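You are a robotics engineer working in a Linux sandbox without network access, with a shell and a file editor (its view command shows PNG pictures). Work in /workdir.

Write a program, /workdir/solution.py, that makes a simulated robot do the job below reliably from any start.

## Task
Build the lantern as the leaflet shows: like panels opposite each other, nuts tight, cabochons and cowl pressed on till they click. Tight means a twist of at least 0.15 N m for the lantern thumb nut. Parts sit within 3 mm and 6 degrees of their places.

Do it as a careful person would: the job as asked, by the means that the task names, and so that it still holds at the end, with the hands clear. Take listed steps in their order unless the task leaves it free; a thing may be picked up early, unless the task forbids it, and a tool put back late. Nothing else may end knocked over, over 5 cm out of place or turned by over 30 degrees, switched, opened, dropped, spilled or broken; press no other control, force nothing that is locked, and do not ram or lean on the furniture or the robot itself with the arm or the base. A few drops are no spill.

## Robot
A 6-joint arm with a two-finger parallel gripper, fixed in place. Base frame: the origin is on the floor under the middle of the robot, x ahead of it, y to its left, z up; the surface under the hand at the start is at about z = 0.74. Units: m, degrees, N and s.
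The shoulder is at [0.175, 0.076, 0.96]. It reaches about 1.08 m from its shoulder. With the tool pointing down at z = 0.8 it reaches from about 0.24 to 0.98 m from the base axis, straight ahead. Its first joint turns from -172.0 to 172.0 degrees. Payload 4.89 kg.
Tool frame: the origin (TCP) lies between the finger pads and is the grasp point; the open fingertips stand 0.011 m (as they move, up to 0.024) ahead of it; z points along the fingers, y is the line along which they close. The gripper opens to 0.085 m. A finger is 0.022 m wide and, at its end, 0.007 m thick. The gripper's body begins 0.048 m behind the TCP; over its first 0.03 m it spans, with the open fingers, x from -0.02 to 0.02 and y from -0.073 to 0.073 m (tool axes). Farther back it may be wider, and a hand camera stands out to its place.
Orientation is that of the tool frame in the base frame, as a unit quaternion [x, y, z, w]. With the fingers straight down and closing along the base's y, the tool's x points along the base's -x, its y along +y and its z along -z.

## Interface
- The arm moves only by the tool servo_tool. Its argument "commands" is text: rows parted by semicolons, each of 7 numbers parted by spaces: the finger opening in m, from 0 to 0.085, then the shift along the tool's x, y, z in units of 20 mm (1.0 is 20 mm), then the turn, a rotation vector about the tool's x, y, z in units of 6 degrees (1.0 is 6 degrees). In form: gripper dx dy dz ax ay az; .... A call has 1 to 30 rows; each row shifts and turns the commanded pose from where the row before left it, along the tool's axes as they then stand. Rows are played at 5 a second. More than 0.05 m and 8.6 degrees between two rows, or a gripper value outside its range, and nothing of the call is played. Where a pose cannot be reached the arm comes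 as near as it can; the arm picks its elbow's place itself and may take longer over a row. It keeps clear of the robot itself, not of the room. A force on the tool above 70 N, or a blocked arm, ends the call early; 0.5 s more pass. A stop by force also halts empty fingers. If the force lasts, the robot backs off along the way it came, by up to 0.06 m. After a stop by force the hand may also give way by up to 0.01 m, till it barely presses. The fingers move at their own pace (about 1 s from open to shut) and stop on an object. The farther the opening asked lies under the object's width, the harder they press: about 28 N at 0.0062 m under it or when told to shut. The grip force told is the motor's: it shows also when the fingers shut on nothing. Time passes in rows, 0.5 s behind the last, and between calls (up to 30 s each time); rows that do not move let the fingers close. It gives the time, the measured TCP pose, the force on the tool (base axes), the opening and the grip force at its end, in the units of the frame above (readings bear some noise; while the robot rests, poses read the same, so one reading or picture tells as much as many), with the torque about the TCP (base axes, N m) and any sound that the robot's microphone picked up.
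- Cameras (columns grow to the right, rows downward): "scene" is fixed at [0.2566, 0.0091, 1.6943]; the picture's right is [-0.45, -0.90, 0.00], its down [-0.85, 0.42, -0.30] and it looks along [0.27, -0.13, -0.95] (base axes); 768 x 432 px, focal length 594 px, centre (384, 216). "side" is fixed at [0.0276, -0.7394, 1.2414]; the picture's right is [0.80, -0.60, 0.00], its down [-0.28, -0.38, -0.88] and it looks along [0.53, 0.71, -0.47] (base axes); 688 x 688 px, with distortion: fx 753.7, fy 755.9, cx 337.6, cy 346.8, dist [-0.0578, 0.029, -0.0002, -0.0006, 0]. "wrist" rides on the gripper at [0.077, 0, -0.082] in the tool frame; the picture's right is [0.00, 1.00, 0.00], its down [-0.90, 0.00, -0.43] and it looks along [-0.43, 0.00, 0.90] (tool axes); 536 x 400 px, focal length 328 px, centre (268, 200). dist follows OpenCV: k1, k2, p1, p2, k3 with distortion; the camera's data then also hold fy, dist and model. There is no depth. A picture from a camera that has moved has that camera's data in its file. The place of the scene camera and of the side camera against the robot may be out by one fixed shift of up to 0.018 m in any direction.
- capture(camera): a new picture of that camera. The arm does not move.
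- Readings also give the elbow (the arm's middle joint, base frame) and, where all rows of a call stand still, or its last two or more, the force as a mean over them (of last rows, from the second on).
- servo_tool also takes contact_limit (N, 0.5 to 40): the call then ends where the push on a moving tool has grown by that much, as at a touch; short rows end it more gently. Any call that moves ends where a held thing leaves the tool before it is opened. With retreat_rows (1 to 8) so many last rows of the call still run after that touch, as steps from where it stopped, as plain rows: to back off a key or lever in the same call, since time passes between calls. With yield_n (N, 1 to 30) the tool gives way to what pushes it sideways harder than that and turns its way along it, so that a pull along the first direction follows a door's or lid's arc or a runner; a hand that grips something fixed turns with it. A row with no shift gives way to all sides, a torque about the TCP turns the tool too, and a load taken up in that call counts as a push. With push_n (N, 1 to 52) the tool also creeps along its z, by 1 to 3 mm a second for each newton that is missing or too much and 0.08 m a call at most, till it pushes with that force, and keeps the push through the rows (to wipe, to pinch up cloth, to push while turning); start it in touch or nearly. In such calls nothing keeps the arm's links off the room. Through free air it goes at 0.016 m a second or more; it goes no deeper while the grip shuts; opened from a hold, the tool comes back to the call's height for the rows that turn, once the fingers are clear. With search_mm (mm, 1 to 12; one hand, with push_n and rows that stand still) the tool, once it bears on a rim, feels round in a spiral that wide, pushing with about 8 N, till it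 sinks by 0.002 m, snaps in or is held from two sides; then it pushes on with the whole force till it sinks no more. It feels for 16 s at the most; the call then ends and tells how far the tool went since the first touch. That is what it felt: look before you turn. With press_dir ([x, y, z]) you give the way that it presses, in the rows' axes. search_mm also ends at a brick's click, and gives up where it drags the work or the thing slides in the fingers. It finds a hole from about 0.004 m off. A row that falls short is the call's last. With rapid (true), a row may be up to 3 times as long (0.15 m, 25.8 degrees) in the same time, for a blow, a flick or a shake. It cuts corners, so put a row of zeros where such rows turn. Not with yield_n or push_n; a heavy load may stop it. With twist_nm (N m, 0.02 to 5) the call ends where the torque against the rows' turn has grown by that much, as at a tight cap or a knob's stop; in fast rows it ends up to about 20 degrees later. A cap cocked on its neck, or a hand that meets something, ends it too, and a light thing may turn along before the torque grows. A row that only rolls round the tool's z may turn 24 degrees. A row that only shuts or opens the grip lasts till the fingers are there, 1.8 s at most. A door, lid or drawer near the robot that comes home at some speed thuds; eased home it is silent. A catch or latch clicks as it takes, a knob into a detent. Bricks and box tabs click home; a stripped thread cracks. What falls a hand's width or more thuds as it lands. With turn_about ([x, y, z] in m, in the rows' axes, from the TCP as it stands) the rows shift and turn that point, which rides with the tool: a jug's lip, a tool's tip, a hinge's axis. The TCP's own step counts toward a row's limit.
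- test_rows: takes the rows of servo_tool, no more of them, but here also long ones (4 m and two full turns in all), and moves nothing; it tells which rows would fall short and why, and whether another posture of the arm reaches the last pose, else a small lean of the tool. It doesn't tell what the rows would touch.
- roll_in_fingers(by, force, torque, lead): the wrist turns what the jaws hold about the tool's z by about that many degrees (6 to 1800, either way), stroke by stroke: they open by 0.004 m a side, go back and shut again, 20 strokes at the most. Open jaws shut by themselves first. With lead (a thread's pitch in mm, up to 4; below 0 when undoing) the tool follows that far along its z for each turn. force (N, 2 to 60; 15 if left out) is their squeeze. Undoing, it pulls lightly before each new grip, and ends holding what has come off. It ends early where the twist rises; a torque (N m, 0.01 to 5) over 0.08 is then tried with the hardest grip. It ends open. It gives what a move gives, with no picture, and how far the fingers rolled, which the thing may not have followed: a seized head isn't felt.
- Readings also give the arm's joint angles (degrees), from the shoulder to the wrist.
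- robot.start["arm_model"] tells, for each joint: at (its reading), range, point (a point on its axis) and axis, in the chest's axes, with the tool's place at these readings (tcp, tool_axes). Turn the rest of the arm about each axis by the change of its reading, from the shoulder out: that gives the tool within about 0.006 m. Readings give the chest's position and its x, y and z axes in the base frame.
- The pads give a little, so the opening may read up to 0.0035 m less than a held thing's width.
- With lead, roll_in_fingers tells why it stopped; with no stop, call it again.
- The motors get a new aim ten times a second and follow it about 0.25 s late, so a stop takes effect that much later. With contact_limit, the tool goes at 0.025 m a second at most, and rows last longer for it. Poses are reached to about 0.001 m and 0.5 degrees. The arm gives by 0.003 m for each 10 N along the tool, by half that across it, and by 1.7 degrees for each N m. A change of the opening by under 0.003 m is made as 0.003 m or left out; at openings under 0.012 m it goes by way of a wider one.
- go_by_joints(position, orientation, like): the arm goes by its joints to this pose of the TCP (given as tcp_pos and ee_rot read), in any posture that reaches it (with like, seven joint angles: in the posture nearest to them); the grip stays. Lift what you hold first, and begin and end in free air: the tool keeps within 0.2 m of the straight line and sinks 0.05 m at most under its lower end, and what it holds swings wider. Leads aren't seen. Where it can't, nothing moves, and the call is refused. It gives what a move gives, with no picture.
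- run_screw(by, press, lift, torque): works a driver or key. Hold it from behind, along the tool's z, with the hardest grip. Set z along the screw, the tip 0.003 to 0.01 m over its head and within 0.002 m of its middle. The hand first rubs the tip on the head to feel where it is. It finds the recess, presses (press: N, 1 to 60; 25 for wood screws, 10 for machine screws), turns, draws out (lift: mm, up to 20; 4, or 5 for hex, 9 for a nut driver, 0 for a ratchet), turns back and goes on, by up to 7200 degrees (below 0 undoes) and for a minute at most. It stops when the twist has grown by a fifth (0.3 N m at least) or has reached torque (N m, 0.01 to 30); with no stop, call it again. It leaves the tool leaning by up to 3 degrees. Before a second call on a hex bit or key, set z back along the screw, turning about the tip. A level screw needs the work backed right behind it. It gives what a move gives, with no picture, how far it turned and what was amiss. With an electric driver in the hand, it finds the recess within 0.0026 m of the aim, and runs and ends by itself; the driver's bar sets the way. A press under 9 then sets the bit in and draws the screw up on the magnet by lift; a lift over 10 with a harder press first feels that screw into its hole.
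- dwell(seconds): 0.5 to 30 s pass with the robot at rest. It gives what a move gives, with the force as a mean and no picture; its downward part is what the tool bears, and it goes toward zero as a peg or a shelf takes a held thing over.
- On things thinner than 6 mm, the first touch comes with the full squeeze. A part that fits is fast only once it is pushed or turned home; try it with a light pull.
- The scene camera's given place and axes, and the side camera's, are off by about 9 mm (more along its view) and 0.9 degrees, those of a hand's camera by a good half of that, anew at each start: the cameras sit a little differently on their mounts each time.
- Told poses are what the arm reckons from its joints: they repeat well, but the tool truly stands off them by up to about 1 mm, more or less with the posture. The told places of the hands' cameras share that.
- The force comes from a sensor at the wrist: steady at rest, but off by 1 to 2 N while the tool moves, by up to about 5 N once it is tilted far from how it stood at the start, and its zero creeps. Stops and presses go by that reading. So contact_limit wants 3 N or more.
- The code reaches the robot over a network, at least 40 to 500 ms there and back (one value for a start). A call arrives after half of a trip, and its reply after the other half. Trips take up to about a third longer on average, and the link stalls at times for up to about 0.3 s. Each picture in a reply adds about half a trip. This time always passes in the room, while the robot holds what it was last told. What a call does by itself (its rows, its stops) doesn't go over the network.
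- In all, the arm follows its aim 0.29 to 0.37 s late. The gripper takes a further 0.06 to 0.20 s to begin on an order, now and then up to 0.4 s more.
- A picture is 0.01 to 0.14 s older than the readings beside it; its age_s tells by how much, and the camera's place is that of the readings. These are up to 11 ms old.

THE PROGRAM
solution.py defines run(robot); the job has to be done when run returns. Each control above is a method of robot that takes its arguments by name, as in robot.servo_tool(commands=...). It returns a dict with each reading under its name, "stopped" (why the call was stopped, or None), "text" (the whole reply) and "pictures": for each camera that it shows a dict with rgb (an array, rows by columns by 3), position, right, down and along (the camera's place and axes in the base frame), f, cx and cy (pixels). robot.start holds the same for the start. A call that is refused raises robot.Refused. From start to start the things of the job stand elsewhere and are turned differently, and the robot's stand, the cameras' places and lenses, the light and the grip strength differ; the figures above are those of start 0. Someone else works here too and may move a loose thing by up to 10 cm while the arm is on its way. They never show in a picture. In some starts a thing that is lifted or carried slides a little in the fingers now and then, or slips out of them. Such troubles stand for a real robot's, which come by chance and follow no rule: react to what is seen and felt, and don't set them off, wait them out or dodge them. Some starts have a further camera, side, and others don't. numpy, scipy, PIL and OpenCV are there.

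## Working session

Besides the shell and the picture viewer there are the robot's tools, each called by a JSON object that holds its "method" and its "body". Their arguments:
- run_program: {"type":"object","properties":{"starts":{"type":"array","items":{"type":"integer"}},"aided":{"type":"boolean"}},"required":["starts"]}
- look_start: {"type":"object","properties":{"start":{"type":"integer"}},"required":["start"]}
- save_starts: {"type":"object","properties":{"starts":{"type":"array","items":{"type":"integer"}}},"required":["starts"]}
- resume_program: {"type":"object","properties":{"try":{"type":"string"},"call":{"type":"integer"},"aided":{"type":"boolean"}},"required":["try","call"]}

Start 0 reads:
t: 0.0
tcp_pos: [0.4461, -0.3382, 1.0376]
ee_rot: [0.0, 1.0, 0.0, 0.0]
ft_force: [0.0, 0.0, 0.0]
ft_torque: [0.0, 0.0, 0.0]
width: 0.0852
grasp_force: 0.0
joint angles: [-56.3, 2.4, 0.0, 103.1, 105.5, 90.0, -56.3]
elbow: [0.0762, -0.0112, 1.3852]
chest position: [0.0, 0.0001, 0.96]
chest axes: [[1.0, 0.0, 0.0], [0.0, 1.0, 0.0], [0.0, 0.0, 1.0]]
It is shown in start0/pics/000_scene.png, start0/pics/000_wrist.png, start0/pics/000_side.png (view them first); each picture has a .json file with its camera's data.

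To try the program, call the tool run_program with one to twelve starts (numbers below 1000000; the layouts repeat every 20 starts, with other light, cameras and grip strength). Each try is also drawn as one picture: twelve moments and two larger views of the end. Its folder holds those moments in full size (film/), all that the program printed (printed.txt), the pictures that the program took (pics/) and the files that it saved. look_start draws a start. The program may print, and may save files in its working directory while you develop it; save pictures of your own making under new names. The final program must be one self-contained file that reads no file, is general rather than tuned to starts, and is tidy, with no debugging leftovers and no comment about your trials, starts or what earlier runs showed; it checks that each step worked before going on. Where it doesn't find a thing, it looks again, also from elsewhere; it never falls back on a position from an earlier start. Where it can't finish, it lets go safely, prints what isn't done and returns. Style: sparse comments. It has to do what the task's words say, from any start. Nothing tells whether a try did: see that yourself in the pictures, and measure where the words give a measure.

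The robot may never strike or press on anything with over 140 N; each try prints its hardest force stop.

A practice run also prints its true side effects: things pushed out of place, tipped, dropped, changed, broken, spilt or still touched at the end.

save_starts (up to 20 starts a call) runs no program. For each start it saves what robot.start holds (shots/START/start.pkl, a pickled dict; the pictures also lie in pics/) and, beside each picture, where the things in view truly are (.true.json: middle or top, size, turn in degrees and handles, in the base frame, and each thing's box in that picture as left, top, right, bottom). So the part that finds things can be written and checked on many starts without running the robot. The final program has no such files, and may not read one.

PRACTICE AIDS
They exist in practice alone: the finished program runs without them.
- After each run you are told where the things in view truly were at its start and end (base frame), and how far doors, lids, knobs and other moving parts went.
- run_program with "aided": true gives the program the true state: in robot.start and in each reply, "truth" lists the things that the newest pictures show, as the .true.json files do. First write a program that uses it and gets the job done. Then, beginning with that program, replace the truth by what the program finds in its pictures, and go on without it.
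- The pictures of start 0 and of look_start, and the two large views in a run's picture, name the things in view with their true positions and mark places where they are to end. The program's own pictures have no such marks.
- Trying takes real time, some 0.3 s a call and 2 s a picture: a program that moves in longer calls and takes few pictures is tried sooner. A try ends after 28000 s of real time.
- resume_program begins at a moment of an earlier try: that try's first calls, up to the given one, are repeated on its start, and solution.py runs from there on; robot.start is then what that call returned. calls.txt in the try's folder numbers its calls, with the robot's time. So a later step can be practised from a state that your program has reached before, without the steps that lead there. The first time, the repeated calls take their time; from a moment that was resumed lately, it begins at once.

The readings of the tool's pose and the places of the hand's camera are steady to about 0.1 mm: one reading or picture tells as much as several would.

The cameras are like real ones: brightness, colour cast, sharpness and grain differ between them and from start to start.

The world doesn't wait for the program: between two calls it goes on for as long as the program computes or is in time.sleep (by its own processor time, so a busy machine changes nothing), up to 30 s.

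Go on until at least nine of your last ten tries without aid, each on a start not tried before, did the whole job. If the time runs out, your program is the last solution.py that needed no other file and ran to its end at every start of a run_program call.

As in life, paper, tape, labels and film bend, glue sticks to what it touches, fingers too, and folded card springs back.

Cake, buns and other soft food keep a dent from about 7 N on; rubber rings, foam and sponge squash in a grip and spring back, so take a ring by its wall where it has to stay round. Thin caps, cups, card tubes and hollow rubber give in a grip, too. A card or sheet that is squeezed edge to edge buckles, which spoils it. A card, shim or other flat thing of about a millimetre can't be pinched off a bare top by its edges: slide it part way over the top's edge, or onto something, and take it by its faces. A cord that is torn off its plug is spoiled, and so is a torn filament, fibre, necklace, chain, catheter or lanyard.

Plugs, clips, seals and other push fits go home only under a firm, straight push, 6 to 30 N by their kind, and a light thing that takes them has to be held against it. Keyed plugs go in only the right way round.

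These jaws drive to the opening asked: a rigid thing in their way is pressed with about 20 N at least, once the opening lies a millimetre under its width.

```bash
cd /workdir; ls -laR . | head -100; cat start0/pics/*.json
```

```text
.:
total 16
drwxr-xr-x  4 agent agent 4096 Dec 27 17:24 .
drwxr-xr-x 22 root  root  4096 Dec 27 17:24 ..
drwxr-xr-x  2 agent agent 4096 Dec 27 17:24 pics
drwxr-xr-x  3 agent agent 4096 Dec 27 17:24 start0

./pics:
total 8
drwxr-xr-x 2 agent agent 4096 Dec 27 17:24 .
drwxr-xr-x 4 agent agent 4096 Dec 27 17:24 ..

./start0:
total 12
drwxr-xr-x 3 agent agent 4096 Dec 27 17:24 .
drwxr-xr-x 4 agent agent 4096 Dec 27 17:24 ..
drwxr-xr-x 2 agent agent 4096 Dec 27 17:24 pics

./start0/pics:
total 1432
drwxr-xr-x 2 agent agent   4096 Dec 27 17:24 .
drwxr-xr-x 3 agent agent   4096 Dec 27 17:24 ..
-rw-r--r-- 1 agent agent    198 Jan  1  1970 000_scene.json
-rw-r--r-- 1 agent agent 432505 Jan  1  1970 000_scene.png
-rw-r--r-- 1 agent agent    278 Jan  1  1970 000_side.json
-rw-r--r-- 1 agent agent 750516 Jan  1  1970 000_side.png
-rw-r--r-- 1 agent agent    197 Jan  1  1970 000_wrist.json
-rw-r--r-- 1 agent agent 254594 Jan  1  1970 000_wrist.png
{"position": [0.2566, 0.0091, 1.6943], "right": [-0.4454, -0.8954, 0.0], "down": [-0.8533, 0.4244, -0.3029], "along": [0.2712, -0.1349, -0.953], "f": 593.5, "cx": 384.0, "cy": 216.0, "age_s": 0.044}{"position": [0.0276, -0.7394, 1.2414], "right": [0.8006, -0.5992, 0.0], "down": [-0.2838, -0.3791, -0.8808], "along": [0.5278, 0.7051, -0.4736], "f": 753.7, "cx": 337.6, "cy": 346.8, "fy": 755.9, "dist": [-0.0578, 0.029, -0.0002, -0.0006, 0], "model": "radial", "age_s": 0.066}{"position": [0.3689, -0.3379, 1.1195], "right": [0.0011, 1.0, 0.0004], "down": [0.9032, -0.0013, 0.4292], "along": [0.4292, -0.0001, -0.9032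], "f": 327.8, "cx": 268.0, "cy": 200.0, "age_s": 0.025}
```

View /workdir/start0/pics/000_scene.png

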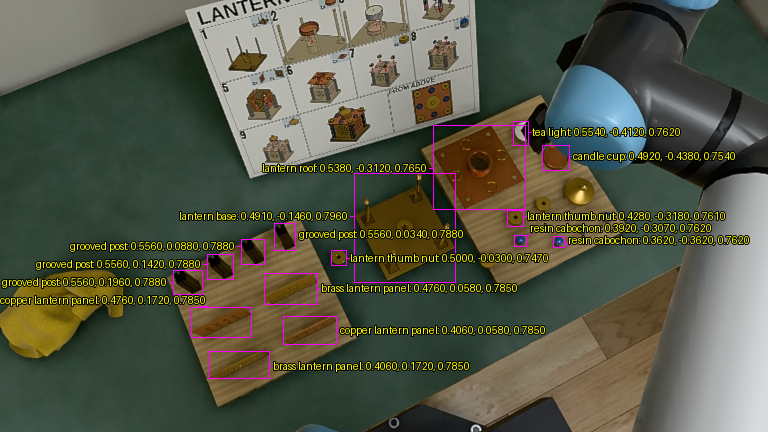

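View /workdir/start0/pics/000_wrist.png

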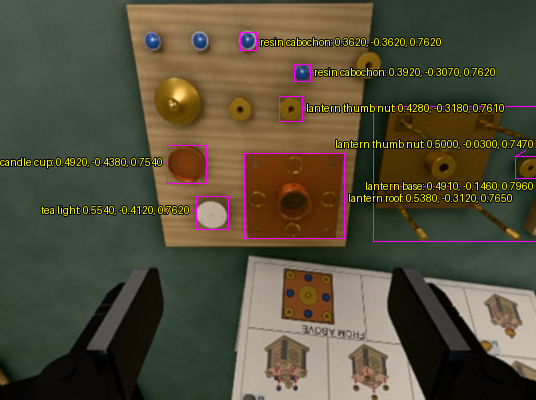

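View /workdir/start0/pics/000_side.png

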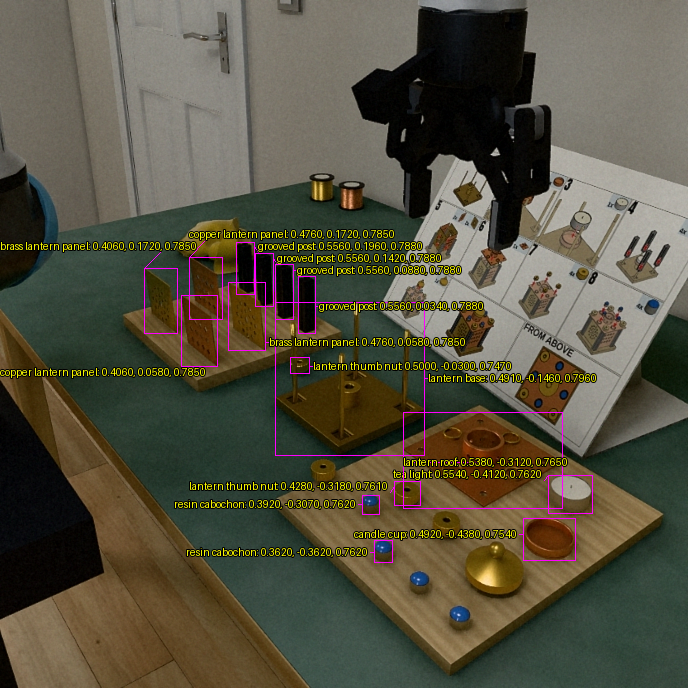

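{"method": "save_starts", "body": {"starts": [0,1,2,3,4,5,6,7,8,9,10,11,12,13,14,15,16,17,18,19]}}

```text
shots/0: start.pkl, pics/000_scene.true.json, pics/000_wrist.true.json, pics/000_side.true.json
shots/1: start.pkl, pics/000_scene.true.json, pics/000_wrist.true.json, pics/000_side.true.json
shots/2: start.pkl, pics/000_scene.true.json, pics/000_wrist.true.json, pics/000_side.true.json
shots/3: start.pkl, pics/000_scene.true.json, pics/000_wrist.true.json, pics/000_side.true.json
shots/4: start.pkl, pics/000_scene.true.json, pics/000_wrist.true.json, pics/000_side.true.json
shots/5: start.pkl, pics/000_scene.true.json, pics/000_wrist.true.json, pics/000_side.true.json
shots/6: start.pkl, pics/000_scene.true.json, pics/000_wrist.true.json, pics/000_side.true.json
shots/7: start.pkl, pics/000_scene.true.json, pics/000_wrist.true.json, pics/000_side.true.json
shots/8: start.pkl, pics/000_scene.true.json, pics/000_wrist.true.json, pics/000_side.true.json
shots/9: start.pkl, pics/000_scene.true.json, pics/000_wrist.true.json, pics/000_side.true.json
shots/10: start.pkl, pics/000_scene.true.json, pics/000_wrist.true.json, pics/000_side.true.json
shots/11: start.pkl, pics/000_scene.true.json, pics/000_wrist.true.json, pics/000_side.true.json
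shots/12: start.pkl, pics/000_scene.true.json, pics/000_wrist.true.json, pics/000_side.true.json
shots/13: start.pkl, pics/000_scene.true.json, pics/000_wrist.true.json, pics/000_side.true.json
shots/14: start.pkl, pics/000_scene.true.json, pics/000_wrist.true.json, pics/000_side.true.json
shots/15: start.pkl, pics/000_scene.true.json, pics/000_wrist.true.json, pics/000_side.true.json
shots/16: start.pkl, pics/000_scene.true.json, pics/000_wrist.true.json, pics/000_side.true.json
shots/17: start.pkl, pics/000_scene.true.json, pics/000_wrist.true.json, pics/000_side.true.json
shots/18: start.pkl, pics/000_scene.true.json, pics/000_wrist.true.json, pics/000_side.true.json
shots/19: start.pkl, pics/000_scene.true.json, pics/000_wrist.true.json, pics/000_side.true.json
```

```bash
cd /workdir; nproc; free -g; python3 -V; python3 -c "import cv2, scipy, numpy; print(cv2.__version__, scipy.__version__, numpy.__version__)"; pip list 2>/dev/null | head -60; which gcc g++ cc
```

```text
2
               total        used        free      shared  buff/cache   available
Mem:               3           0           3           0           0           3
Swap:              0           0           0
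Python 3.13.15
4.12.0 1.16.1 2.3.5which: no gcc in (/usr/local/sbin:/usr/local/bin:/usr/sbin:/usr/bin:/sbin:/bin)
which: no g++ in (/usr/local/sbin:/usr/local/bin:/usr/sbin:/usr/bin:/sbin:/bin)
which: no cc in (/usr/local/sbin:/usr/local/bin:/usr/sbin:/usr/bin:/sbin:/bin)
```

```bash
cd /workdir; ls -la shots/0 shots/0/pics; cat shots/0/pics/*.true.json; python3 -c "
import pickle
d=pickle.load(open('shots/0/start.pkl','rb'))
for k,v in d.items():
    if k=='pictures':
        for c,p in v.items(): print(c,{a:(b if a!='rgb' else b.shape) for a,b in p.items()})
    else: print(k,':',v)
"
```

```text
shots/0:
total 3004
drwxr-xr-x  3 agent agent    4096 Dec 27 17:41 .
drwxr-xr-x 22 agent agent    4096 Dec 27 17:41 ..
drwxr-xr-x  2 agent agent    4096 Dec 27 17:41 pics
-rw-r--r--  1 agent agent 3061704 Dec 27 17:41 start.pkl

shots/0/pics:
total 1452
drwxr-xr-x 2 agent agent   4096 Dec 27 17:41 .
drwxr-xr-x 3 agent agent   4096 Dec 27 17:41 ..
-rw-r--r-- 1 agent agent    198 Jan  1  1970 000_scene.json
-rw-r--r-- 1 agent agent 423821 Jan  1  1970 000_scene.png
-rw-r--r-- 1 agent agent   2850 Jan  1  1970 000_scene.true.json
-rw-r--r-- 1 agent agent    278 Jan  1  1970 000_side.json
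-rw-r--r-- 1 agent agent 772249 Jan  1  1970 000_side.png
-rw-r--r-- 1 agent agent   2850 Jan  1  1970 000_side.true.json
-rw-r--r-- 1 agent agent    197 Jan  1  1970 000_wrist.json
-rw-r--r-- 1 agent agent 252623 Jan  1  1970 000_wrist.png
-rw-r--r-- 1 agent agent   2613 Jan  1  1970 000_wrist.true.json
{"time_s": 0.0, "things": [{"name": "lantern base", "centre": [0.491, -0.146, 0.796], "size": [0.124, 0.124, 0.113], "yaw": -90.0, "tilt": 0, "foot_top_z": [0.74, 0.853], "box": [354, 173, 455, 282]}, {"name": "grooved post", "centre": [0.556, 0.196, 0.788], "size": [0.016, 0.016, 0.088], "yaw": -90.0, "tilt": 0, "foot_top_z": [0.744, 0.832], "box": [173, 270, 202, 294]}, {"name": "grooved post", "centre": [0.556, 0.142, 0.788], "size": [0.016, 0.016, 0.088], "yaw": -90.0, "tilt": 0, "foot_top_z": [0.744, 0.832], "box": [207, 254, 233, 279]}, {"name": "grooved post", "centre": [0.556, 0.088, 0.788], "size": [0.016, 0.016, 0.088], "yaw": -90.0, "tilt": 0, "foot_top_z": [0.744, 0.832], "box": [241, 239, 264, 264]}, {"name": "grooved post", "centre": [0.556, 0.034, 0.788], "size": [0.016, 0.016, 0.088], "yaw": -90.0, "tilt": 0, "foot_top_z": [0.744, 0.832], "box": [274, 223, 295, 250]}, {"name": "brass lantern panel", "centre": [0.406, 0.172, 0.785], "size": [0.079, 0.001, 0.083], "yaw": -90.0, "tilt": 2, "foot_top_z": [0.744, 0.827], "box": [208, 351, 269, 378]}, {"name": "brass lantern panel", "centre": [0.476, 0.058, 0.785], "size": [0.079, 0.001, 0.083], "yaw": -90.0, "tilt": 2, "foot_top_z": [0.744, 0.827], "box": [264, 273, 317, 304]}, {"name": "copper lantern panel", "centre": [0.406, 0.058, 0.785], "size": [0.079, 0.001, 0.083], "yaw": -90.0, "tilt": 2, "foot_top_z": [0.744, 0.827], "box": [283, 316, 336, 344]}, {"name": "copper lantern panel", "centre": [0.476, 0.172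, 0.785], "size": [0.079, 0.001, 0.083], "yaw": -90.0, "tilt": 2, "foot_top_z": [0.744, 0.827], "box": [191, 307, 251, 337]}, {"name": "candle cup", "centre": [0.492, -0.438, 0.754], "size": [0.044, 0.044, 0.02], "yaw": -90.0, "tilt": 0, "foot_top_z": [0.744, 0.764], "box": [542, 145, 569, 170]}, {"name": "tea light", "centre": [0.554, -0.412, 0.762], "size": [0.038, 0.038, 0.016], "yaw": 173.0, "tilt": 0, "foot_top_z": [0.754, 0.77], "box": [513, 121, 528, 145]}, {"name": "lantern roof", "centre": [0.538, -0.312, 0.765], "size": [0.116, 0.116, 0.023], "yaw": -90.0, "tilt": 0, "foot_top_z": [0.754, 0.777], "box": [433, 125, 525, 209]}, {"name": "lantern thumb nut", "centre": [0.5, -0.03, 0.747], "size": [0.024, 0.024, 0.014], "yaw": 95.0, "tilt": 0, "foot_top_z": [0.74, 0.754], "box": [331, 250, 346, 265]}, {"name": "resin cabochon", "centre": [0.392, -0.307, 0.762], "size": [0.016, 0.016, 0.015], "yaw": 124.0, "tilt": 0, "foot_top_z": [0.754, 0.769], "box": [514, 235, 526, 246]}, {"name": "lantern thumb nut", "centre": [0.428, -0.318, 0.761], "size": [0.024, 0.024, 0.014], "yaw": -90.0, "tilt": 0, "foot_top_z": [0.754, 0.768], "box": [507, 210, 523, 226]}, {"name": "resin cabochon", "centre": [0.362, -0.362, 0.762], "size": [0.016, 0.016, 0.015], "yaw": -90.0, "tilt": 0, "foot_top_z": [0.754, 0.769], "box": [553, 236, 564, 247]}]}{"time_s": 0.0, "things": [{"name": "lantern base", "centre": [0.491, -0.146, 0.796], "size": [0.124, 0.124, 0.113], "yaw": -90.0, "tilt": 0, "foot_top_z": [0.74, 0.853], "box": [275, 302, 424, 455]}, {"name": "grooved post", "centre": [0.556, 0.196, 0.788], "size": [0.016, 0.016, 0.088], "yaw": -90.0, "tilt": 0, "foot_top_z": [0.744, 0.832], "box": [236, 242, 254, 294]}, {"name": "grooved post", "centre": [0.556, 0.142, 0.788], "size": [0.016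, 0.016, 0.088], "yaw": -90.0, "tilt": 0, "foot_top_z": [0.744, 0.832], "box": [255, 253, 273, 306]}, {"name": "grooved post", "centre": [0.556, 0.088, 0.788], "size": [0.016, 0.016, 0.088], "yaw": -90.0, "tilt": 0, "foot_top_z": [0.744, 0.832], "box": [275, 264, 293, 319]}, {"name": "grooved post", "centre": [0.556, 0.034, 0.788], "size": [0.016, 0.016, 0.088], "yaw": -90.0, "tilt": 0, "foot_top_z": [0.744, 0.832], "box": [298, 276, 315, 333]}, {"name": "brass lantern panel", "centre": [0.406, 0.172, 0.785], "size": [0.079, 0.001, 0.083], "yaw": -90.0, "tilt": 2, "foot_top_z": [0.744, 0.827], "box": [144, 268, 177, 333]}, {"name": "brass lantern panel", "centre": [0.476, 0.058, 0.785], "size": [0.079, 0.001, 0.083], "yaw": -90.0, "tilt": 2, "foot_top_z": [0.744, 0.827], "box": [228, 282, 265, 350]}, {"name": "copper lantern panel", "centre": [0.406, 0.058, 0.785], "size": [0.079, 0.001, 0.083], "yaw": -90.0, "tilt": 2, "foot_top_z": [0.744, 0.827], "box": [181, 295, 217, 366]}, {"name": "copper lantern panel", "centre": [0.476, 0.172, 0.785], "size": [0.079, 0.001, 0.083], "yaw": -90.0, "tilt": 2, "foot_top_z": [0.744, 0.827], "box": [189, 257, 222, 319]}, {"name": "candle cup", "centre": [0.492, -0.438, 0.754], "size": [0.044, 0.044, 0.02], "yaw": -90.0, "tilt": 0, "foot_top_z": [0.744, 0.764], "box": [523, 518, 575, 560]}, {"name": "tea light", "centre": [0.554, -0.412, 0.762], "size": [0.038, 0.038, 0.016], "yaw": 173.0, "tilt": 0, "foot_top_z": [0.754, 0.77], "box": [548, 475, 592, 513]}, {"name": "lantern roof", "centre": [0.538, -0.312, 0.765], "size": [0.116, 0.116, 0.023], "yaw": -90.0, "tilt": 0, "foot_top_z": [0.754, 0.777], "box": [403, 412, 562, 508]}, {"name": "lantern thumb nut", "centre": [0.5, -0.03, 0.747], "size": [0.024, 0.024, 0.014], "yaw": 95.0, "tilt":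 0, "foot_top_z": [0.74, 0.754], "box": [290, 357, 309, 373]}, {"name": "resin cabochon", "centre": [0.392, -0.307, 0.762], "size": [0.016, 0.016, 0.015], "yaw": 124.0, "tilt": 0, "foot_top_z": [0.754, 0.769], "box": [362, 495, 379, 514]}, {"name": "lantern thumb nut", "centre": [0.428, -0.318, 0.761], "size": [0.024, 0.024, 0.014], "yaw": -90.0, "tilt": 0, "foot_top_z": [0.754, 0.768], "box": [394, 481, 420, 505]}, {"name": "resin cabochon", "centre": [0.362, -0.362, 0.762], "size": [0.016, 0.016, 0.015], "yaw": -90.0, "tilt": 0, "foot_top_z": [0.754, 0.769], "box": [374, 540, 392, 562]}]}{"time_s": 0.0, "things": [{"name": "lantern base", "centre": [0.491, -0.146, 0.796], "size": [0.124, 0.124, 0.113], "yaw": -90.0, "tilt": 0, "foot_top_z": [0.74, 0.853], "box": [373, 106, 536, 241]}, {"name": "grooved post", "centre": [0.556, 0.196, 0.788], "size": [0.016, 0.016, 0.088], "yaw": -90.0, "tilt": 0, "foot_top_z": [0.744, 0.832]}, {"name": "grooved post", "centre": [0.556, 0.142, 0.788], "size": [0.016, 0.016, 0.088], "yaw": -90.0, "tilt": 0, "foot_top_z": [0.744, 0.832]}, {"name": "grooved post", "centre": [0.556, 0.088, 0.788], "size": [0.016, 0.016, 0.088], "yaw": -90.0, "tilt": 0, "foot_top_z": [0.744, 0.832]}, {"name": "grooved post", "centre": [0.556, 0.034, 0.788], "size": [0.016, 0.016, 0.088], "yaw": -90.0, "tilt": 0, "foot_top_z": [0.744, 0.832]}, {"name": "brass lantern panel", "centre": [0.406, 0.172, 0.785], "size": [0.079, 0.001, 0.083], "yaw": -90.0, "tilt": 2, "foot_top_z": [0.744, 0.827]}, {"name": "brass lantern panel", "centre": [0.476, 0.058, 0.785], "size": [0.079, 0.001, 0.083], "yaw": -90.0, "tilt": 2, "foot_top_z": [0.744, 0.827]}, {"name": "copper lantern panel", "centre": [0.406, 0.058, 0.785], "size": [0.079, 0.001, 0.083], "yaw": -90.0, "tilt":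 2, "foot_top_z": [0.744, 0.827]}, {"name": "copper lantern panel", "centre": [0.476, 0.172, 0.785], "size": [0.079, 0.001, 0.083], "yaw": -90.0, "tilt": 2, "foot_top_z": [0.744, 0.827]}, {"name": "candle cup", "centre": [0.492, -0.438, 0.754], "size": [0.044, 0.044, 0.02], "yaw": -90.0, "tilt": 0, "foot_top_z": [0.744, 0.764], "box": [167, 145, 206, 183]}, {"name": "tea light", "centre": [0.554, -0.412, 0.762], "size": [0.038, 0.038, 0.016], "yaw": 173.0, "tilt": 0, "foot_top_z": [0.754, 0.77], "box": [196, 196, 228, 229]}, {"name": "lantern roof", "centre": [0.538, -0.312, 0.765], "size": [0.116, 0.116, 0.023], "yaw": -90.0, "tilt": 0, "foot_top_z": [0.754, 0.777], "box": [244, 153, 344, 238]}, {"name": "lantern thumb nut", "centre": [0.5, -0.03, 0.747], "size": [0.024, 0.024, 0.014], "yaw": 95.0, "tilt": 0, "foot_top_z": [0.74, 0.754], "box": [515, 156, 536, 178]}, {"name": "resin cabochon", "centre": [0.392, -0.307, 0.762], "size": [0.016, 0.016, 0.015], "yaw": 124.0, "tilt": 0, "foot_top_z": [0.754, 0.769], "box": [294, 64, 310, 81]}, {"name": "lantern thumb nut", "centre": [0.428, -0.318, 0.761], "size": [0.024, 0.024, 0.014], "yaw": -90.0, "tilt": 0, "foot_top_z": [0.754, 0.768], "box": [279, 96, 302, 121]}, {"name": "resin cabochon", "centre": [0.362, -0.362, 0.762], "size": [0.016, 0.016, 0.015], "yaw": -90.0, "tilt": 0, "foot_top_z": [0.754, 0.769], "box": [240, 32, 256, 50]}]}stopped : None
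text : t: 0.0
tcp_pos: [0.4461, -0.3382, 1.0376]
ee_rot: [0.0, 1.0, 0.0, 0.0]
ft_force: [0.0, 0.0, 0.0]
ft_torque: [0.0, 0.0, 0.0]
width: 0.0852
grasp_force: 0.0
joint angles: [-56.3, 2.4, 0.0, 103.1, 105.5, 90.0, -56.3]
elbow: [0.0762, -0.0112, 1.3852]
chest position: [0.0, 0.0001, 0.96]
chest axes: [[1.0, 0.0, 0.0], [0.0, 1.0, 0.0], [0.0, 0.0, 1.0]]
t : 0.0
tcp_pos : [0.4461, -0.3382, 1.0376]
ee_rot : [0.0, 1.0, 0.0, 0.0]
ft_force : [0.0, 0.0, 0.0]
ft_torque : [0.0, 0.0, 0.0]
width : 0.0852
grasp_force : 0.0
joint angles : [-56.3, 2.4, 0.0, 103.1, 105.5, 90.0, -56.3]
elbow : [0.0762, -0.0112, 1.3852]
chest position : [0.0, 0.0001, 0.96]
chest axes : [[1.0, 0.0, 0.0], [0.0, 1.0, 0.0], [0.0, 0.0, 1.0]]
scene {'position': array([0.2566, 0.0091, 1.6943]), 'right': array([-0.4454, -0.8954,  0.    ]), 'down': array([-0.8533,  0.4244, -0.3029]), 'along': array([ 0.2712, -0.1349, -0.953 ]), 'f': 593.5, 'cx': 384.0, 'cy': 216.0, 'age_s': 0.044, 'rgb': (432, 768, 3)}
wrist {'position': array([ 0.3689, -0.3379,  1.1195]), 'right': array([1.1e-03, 1.0e+00, 4.0e-04]), 'down': array([ 0.9032, -0.0013,  0.4292]), 'along': array([ 4.292e-01, -1.000e-04, -9.032e-01]), 'f': 327.8, 'cx': 268.0, 'cy': 200.0, 'age_s': 0.025, 'rgb': (400, 536, 3)}
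side {'position': array([ 0.0276, -0.7394,  1.2414]), 'right': array([ 0.8006, -0.5992,  0.    ]), 'down': array([-0.2838, -0.3791, -0.8808]), 'along': array([ 0.5278,  0.7051, -0.4736]), 'f': 753.7, 'cx': 337.6, 'cy': 346.8, 'fy': 755.9, 'dist': array([-0.0578,  0.029 , -0.0002, -0.0006,  0.    ]), 'model': 'radial', 'age_s': 0.066, 'rgb': (688, 688, 3)}
arm_model : {'at': [-56.33, 2.42, 0.0, 103.12, 105.5, 90.03, -56.35], 'range': [[-170.0, 170.0], [-95.0, 112.0], [0.0, 0.0], [2.0, 164.0], [-66.0, 273.0], [-170.0, 170.0], [-175.0, 175.0]], 'point': [[0.06, 0.0, 0.0], [0.1749, 0.0765, 0.0], [0.1749, 0.0765, 0.0], [0.0758, -0.011, 0.4246], [0.2851, -0.3254, 0.3196], [0.3908, -0.255, 0.3196], [0.4462, -0.3382, 0.2196]], 'axis': [[0.0, 0.0, 1.0], [0.8323, 0.5543, 0.0], [0.0, 0.0, 0.0], [0.8323, 0.5543, 0.0], [-0.8323, -0.5543, 0.0], [-0.5543, 0.8323, 0.0007], [-0.0009, 0.0002, -1.0]], 'slides': [False, False, False, False, False, False, False], 'tcp': [0.4461, -0.3381, 0.0775], 'tool_axes': [[-1.0, -0.0003, 0.0009], [-0.0003, 1.0, 0.0002], [-0.0009, 0.0002, -1.0]]}
```

```bash
cd /workdir; mkdir -p w; cat > w/mont.py <<'E'
import pickle,cv2,numpy as np,sys
def L(i): return pickle.load(open(f'/workdir/shots/{i}/start.pkl','rb'))
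for i in range(20):
    d=L(i)
    print(i,d['tcp_pos'],d['ee_rot'],d['chest position'],d['joint angles'],[(k,d[k]['rgb'].shape,d[k]['f'],d[k]['position'].tolist()) for k in ('scene','side','wrist') if k in d], list(d.get('pictures',{})))
ims=[cv2.resize(L(i)['scene']['rgb'],(640,360)) for i in range(20)]
for k in range(2):
    rows=[np.hstack(ims[k*10+j*2:k*10+j*2+2]) for j in range(5)]
    cv2.imwrite(f'w/m{k}.png',np.vstack(rows)[:,:,::-1])
E
python3 w/mont.py
```

```text
0 [0.4461, -0.3382, 1.0376] [0.0, 1.0, 0.0, 0.0] [0.0, 0.0001, 0.96] [-56.3, 2.4, 0.0, 103.1, 105.5, 90.0, -56.3] [] ['scene', 'wrist', 'side']
1 [0.4461, -0.0062, 0.994] [-0.001, 1.0, -0.001, 0.001] [-0.0003, 0.0001, 0.9599] [-21.2, -14.4, 0.0, 124.7, 110.3, 90.0, -21.2] [] ['scene', 'wrist', 'side']
2 [0.539, 0.0427, 1.0431] [0.0, 1.0, 0.0, 0.0] [-0.0001, 0.0001, 0.96] [-11.1, -2.3, 0.0, 107.0, 104.7, 90.0, -11.1] [] ['scene', 'wrist', 'side']
3 [0.5347, 0.1299, 1.0655] [0.0, 1.0, 0.0, 0.0] [0.0001, 0.0001, 0.96] [-0.5, -1.5, 0.0, 102.8, 101.3, 90.0, -0.5] [] ['scene', 'wrist', 'side']
4 [0.5701, 0.0302, 1.0265] [-0.001, 1.0, 0.0, 0.0] [0.0, -0.0002, 0.96] [-11.8, 2.5, 0.0, 104.7, 107.2, 90.0, -11.9] [] ['scene', 'wrist', 'side']
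5 [0.6321, -0.0407, 1.0652] [0.0, 1.0, 0.0, -0.001] [0.0, 0.0002, 0.9602] [-17.6, 9.8, 0.0, 90.7, 100.4, 90.0, -17.6] [] ['scene', 'wrist', 'side']
6 [0.5253, -0.3327, 1.0834] [-0.001, 1.0, 0.0, 0.0] [-0.0, 0.0001, 0.96] [-49.1, 9.2, 0.0, 88.7, 97.9, 90.0, -49.2] [] ['scene', 'wrist', 'side']
7 [0.2057, -0.3929, 0.9892] [-0.001, 1.0, 0.001, 0.0] [-0.0, -0.0001, 0.9602] [-88.3, -8.8, 0.0, 121.1, 112.2, 90.0, -88.4] [] ['scene', 'wrist', 'side']
8 [0.4233, -0.4606, 0.9858] [-0.001, 1.0, 0.0, -0.001] [-0.0, 0.0001, 0.96] [-64.9, 14.6, 0.0, 96.9, 111.4, 90.1, -65.0] [] ['scene', 'wrist', 'side']
9 [0.5426, 0.3394, 1.0697] [0.0, 1.0, 0.0, 0.001] [0.0002, -0.0001, 0.9601] [21.9, 11.9, 0.0, 87.5, 99.5, 90.0, 21.9] [] ['scene', 'wrist', 'side']
10 [0.2879, -0.3679, 1.0089] [-0.001, 1.0, 0.0, 0.0] [0.0001, 0.0001, 0.9601] [-76.3, -7.9, 0.0, 117.3, 109.4, 90.0, -76.3] [] ['scene', 'wrist', 'side']
11 [0.312, -0.5182, 0.9869] [0.0, 1.0, 0.0, 0.0] [-0.0002, 0.0003, 0.96] [-77.5, 13.1, 0.0, 98.6, 111.7, 90.0, -77.5] [] ['scene', 'wrist', 'side']
12 [0.5522, 0.0949, 0.9974] [-0.001, 1.0, 0.0, 0.0] [0.0001, -0.0001, 0.9601] [-4.6, 2.5, 0.0, 109.2, 111.7, 90.0, -4.7] [] ['scene', 'wrist', 'side']
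13 [0.508, -0.3105, 1.0177] [0.0, 1.0, 0.0, 0.0] [-0.0, 0.0002, 0.9599] [-48.9, 7.5, 0.0, 100.5, 108.0, 90.0, -49.0] [] ['scene', 'wrist', 'side']
14 [0.4654, -0.2935, 1.0798] [0.002, 1.0, -0.002, 0.0] [0.0001, 0.0, 0.9599] [-51.4, -0.7, 0.0, 100.0, 99.5, 90.1, -51.1] [] ['scene', 'wrist', 'side']
15 [0.555, -0.0791, 1.0819] [0.0, 1.0, 0.0, 0.0] [0.0, -0.0001, 0.96] [-24.6, -0.6, 0.0, 99.5, 99.0, 90.0, -24.6] [] ['scene', 'wrist', 'side']
16 [0.3925, -0.4699, 1.054] [-0.001, 1.0, 0.0, 0.0] [-0.0001, 0.0001, 0.9601] [-68.2, 10.4, 0.0, 91.7, 102.1, 90.0, -68.2] [] ['scene', 'wrist', 'side']
17 [0.315, -0.558, 1.0166] [0.0, 1.0, 0.0, 0.0] [-0.0, 0.0001, 0.9601] [-78.1, 16.7, 0.0, 89.4, 106.0, 90.0, -78.0] [] ['scene', 'wrist', 'side']
18 [0.2797, -0.5193, 1.017] [-0.002, 1.0, -0.002, -0.001] [0.0, 0.0001, 0.9598] [-80.8, 10.0, 0.0, 97.8, 107.9, 90.2, -80.9] [] ['scene', 'wrist', 'side']
19 [0.4767, -0.0412, 1.03] [-0.003, 1.0, -0.003, 0.001] [-0.0001, -0.0001, 0.9601] [-24.2, -11.0, 0.0, 116.6, 105.8, 90.2, -24.4] [] ['scene', 'wrist', 'side']Traceback (most recent call last):
  File "/workdir/w/mont.py", line 6, in <module>
    ims=[cv2.resize(L(i)['scene']['rgb'],(640,360)) for i in range(20)]
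                    ~~~~^^^^^^^^^
KeyError: 'scene'
```

```bash
cd /workdir; cat > w/mont.py <<'E'
import pickle,cv2,numpy as np,sys
def L(i): return pickle.load(open(f'/workdir/shots/{i}/start.pkl','rb'))
for i in range(20):
    d=L(i)['pictures']
    print(i,[(k,d[k]['rgb'].shape,d[k]['f'],d[k]['position'].tolist()) for k in d])
ims=[cv2.resize(L(i)['pictures']['scene']['rgb'],(768,432)) for i in range(20)]
for k in range(4):
    a=ims[k*5:k*5+5]+[np.zeros_like(ims[0])]
    rows=[np.hstack(a[j*2:j*2+2]) for j in range(3)]
    cv2.imwrite(f'w/m{k}.png',np.vstack(rows)[:,:,::-1])
E
python3 w/mont.py
```

```text
0 [('scene', (432, 768, 3), 593.5, [0.2566, 0.0091, 1.6943]), ('wrist', (400, 536, 3), 327.8, [0.3689, -0.3379, 1.1195]), ('side', (688, 688, 3), 753.7, [0.0276, -0.7394, 1.2414])]
1 [('scene', (432, 768, 3), 529.8, [0.3744, -0.0219, 1.7128]), ('wrist', (400, 536, 3), 327.8, [0.3687, -0.0059, 1.0759]), ('side', (688, 688, 3), 734.3, [0.0455, -0.868, 1.0783])]
2 [('scene', (432, 768, 3), 479.4, [0.4921, -0.3537, 1.7424]), ('wrist', (400, 536, 3), 327.8, [0.4627, 0.0433, 1.1251]), ('side', (688, 688, 3), 775.9, [0.318, 0.6611, 1.1686])]
3 [('scene', (432, 768, 3), 593.5, [0.3665, -0.2002, 1.7468]), ('wrist', (400, 536, 3), 327.8, [0.4579, 0.1295, 1.1477]), ('side', (688, 688, 3), 737.9, [0.0651, -0.8639, 1.1545])]
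4 [('scene', (432, 768, 3), 593.5, [0.6701, 0.004, 2.0566]), ('wrist', (400, 536, 3), 327.8, [0.4926, 0.03, 1.1083]), ('side', (688, 688, 3), 752.9, [0.0414, -0.7479, 1.1749])]
5 [('scene', (432, 768, 3), 593.5, [0.1738, -0.159, 2.0694]), ('wrist', (400, 536, 3), 327.8, [0.5549, -0.0409, 1.1471]), ('side', (688, 688, 3), 753.1, [-0.1074, -0.7153, 1.0421])]
6 [('scene', (432, 768, 3), 518.5, [0.45, 0.0386, 1.7058]), ('wrist', (400, 536, 3), 327.8, [0.4484, -0.3327, 1.1652]), ('side', (688, 688, 3), 719.3, [0.1239, -0.776, 1.0968])]
7 [('scene', (432, 768, 3), 593.5, [0.2935, -0.0796, 1.7676]), ('wrist', (400, 536, 3), 327.8, [0.129, -0.3928, 1.0712]), ('side', (688, 688, 3), 871.7, [0.1791, 0.8635, 1.373])]
8 [('scene', (432, 768, 3), 593.5, [0.4179, -0.1587, 1.725]), ('wrist', (400, 536, 3), 327.8, [0.3463, -0.4609, 1.0677]), ('side', (688, 688, 3), 744.3, [0.154, -0.9342, 1.1047])]
9 [('scene', (432, 768, 3), 480.2, [0.4864, -0.1721, 1.7595]), ('wrist', (400, 536, 3), 327.8, [0.466, 0.3394, 1.1514]), ('side', (688, 688, 3), 781.1, [0.1123, -0.7504, 1.1916])]
10 [('scene', (432, 768, 3), 420.8, [0.3575, -0.4632, 1.6862]), ('wrist', (400, 536, 3), 327.8, [0.2109, -0.3675, 1.0908]), ('side', (688, 688, 3), 788.7, [0.1628, -0.8475, 1.2562])]
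11 [('scene', (432, 768, 3), 584.8, [0.2783, -0.1169, 1.7261]), ('wrist', (400, 536, 3), 327.8, [0.2354, -0.5187, 1.0685]), ('side', (688, 688, 3), 871.7, [0.1459, 0.5898, 1.1005])]
12 [('scene', (432, 768, 3), 544.4, [0.2015, -0.3349, 1.7045]), ('wrist', (400, 536, 3), 327.8, [0.4749, 0.0947, 1.0791]), ('side', (688, 688, 3), 751.6, [0.1595, 0.6471, 1.1134])]
13 [('scene', (432, 768, 3), 545.2, [0.6397, -0.4441, 1.7374]), ('wrist', (400, 536, 3), 327.8, [0.4311, -0.3099, 1.0996]), ('side', (688, 688, 3), 834.7, [0.3373, 0.5374, 1.0596])]
14 [('scene', (432, 768, 3), 593.5, [0.6526, -0.1197, 1.7538]), ('wrist', (400, 536, 3), 327.8, [0.3884, -0.2924, 1.1617]), ('side', (688, 688, 3), 750.9, [0.3516, -0.815, 1.3971])]
15 [('scene', (432, 768, 3), 555.8, [0.6079, -0.3418, 1.7085]), ('wrist', (400, 536, 3), 327.8, [0.478, -0.0785, 1.1636]), ('side', (688, 688, 3), 669.6, [-0.0233, -0.8009, 1.187])]
16 [('scene', (432, 768, 3), 588.3, [0.2307, -0.0565, 1.6832]), ('wrist', (400, 536, 3), 327.8, [0.316, -0.4699, 1.1361]), ('side', (688, 688, 3), 726.3, [-0.0267, -0.7636, 1.2381])]
17 [('scene', (432, 768, 3), 593.5, [0.2857, -0.0383, 1.7444]), ('wrist', (400, 536, 3), 327.8, [0.2384, -0.5584, 1.0986]), ('side', (688, 688, 3), 825.5, [0.1143, 0.5681, 1.0725])]
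18 [('scene', (432, 768, 3), 544.2, [0.3307, -0.192, 1.7424]), ('wrist', (400, 536, 3), 327.8, [0.2029, -0.519, 1.099]), ('side', (688, 688, 3), 776.5, [0.3028, 0.5651, 1.2381])]
19 [('scene', (432, 768, 3), 491.4, [0.6079, -0.3781, 1.7133]), ('wrist', (400, 536, 3), 327.8, [0.3997, -0.0407, 1.1118]), ('side', (688, 688, 3), 746.7, [-0.0875, -0.7636, 1.0767])]
```

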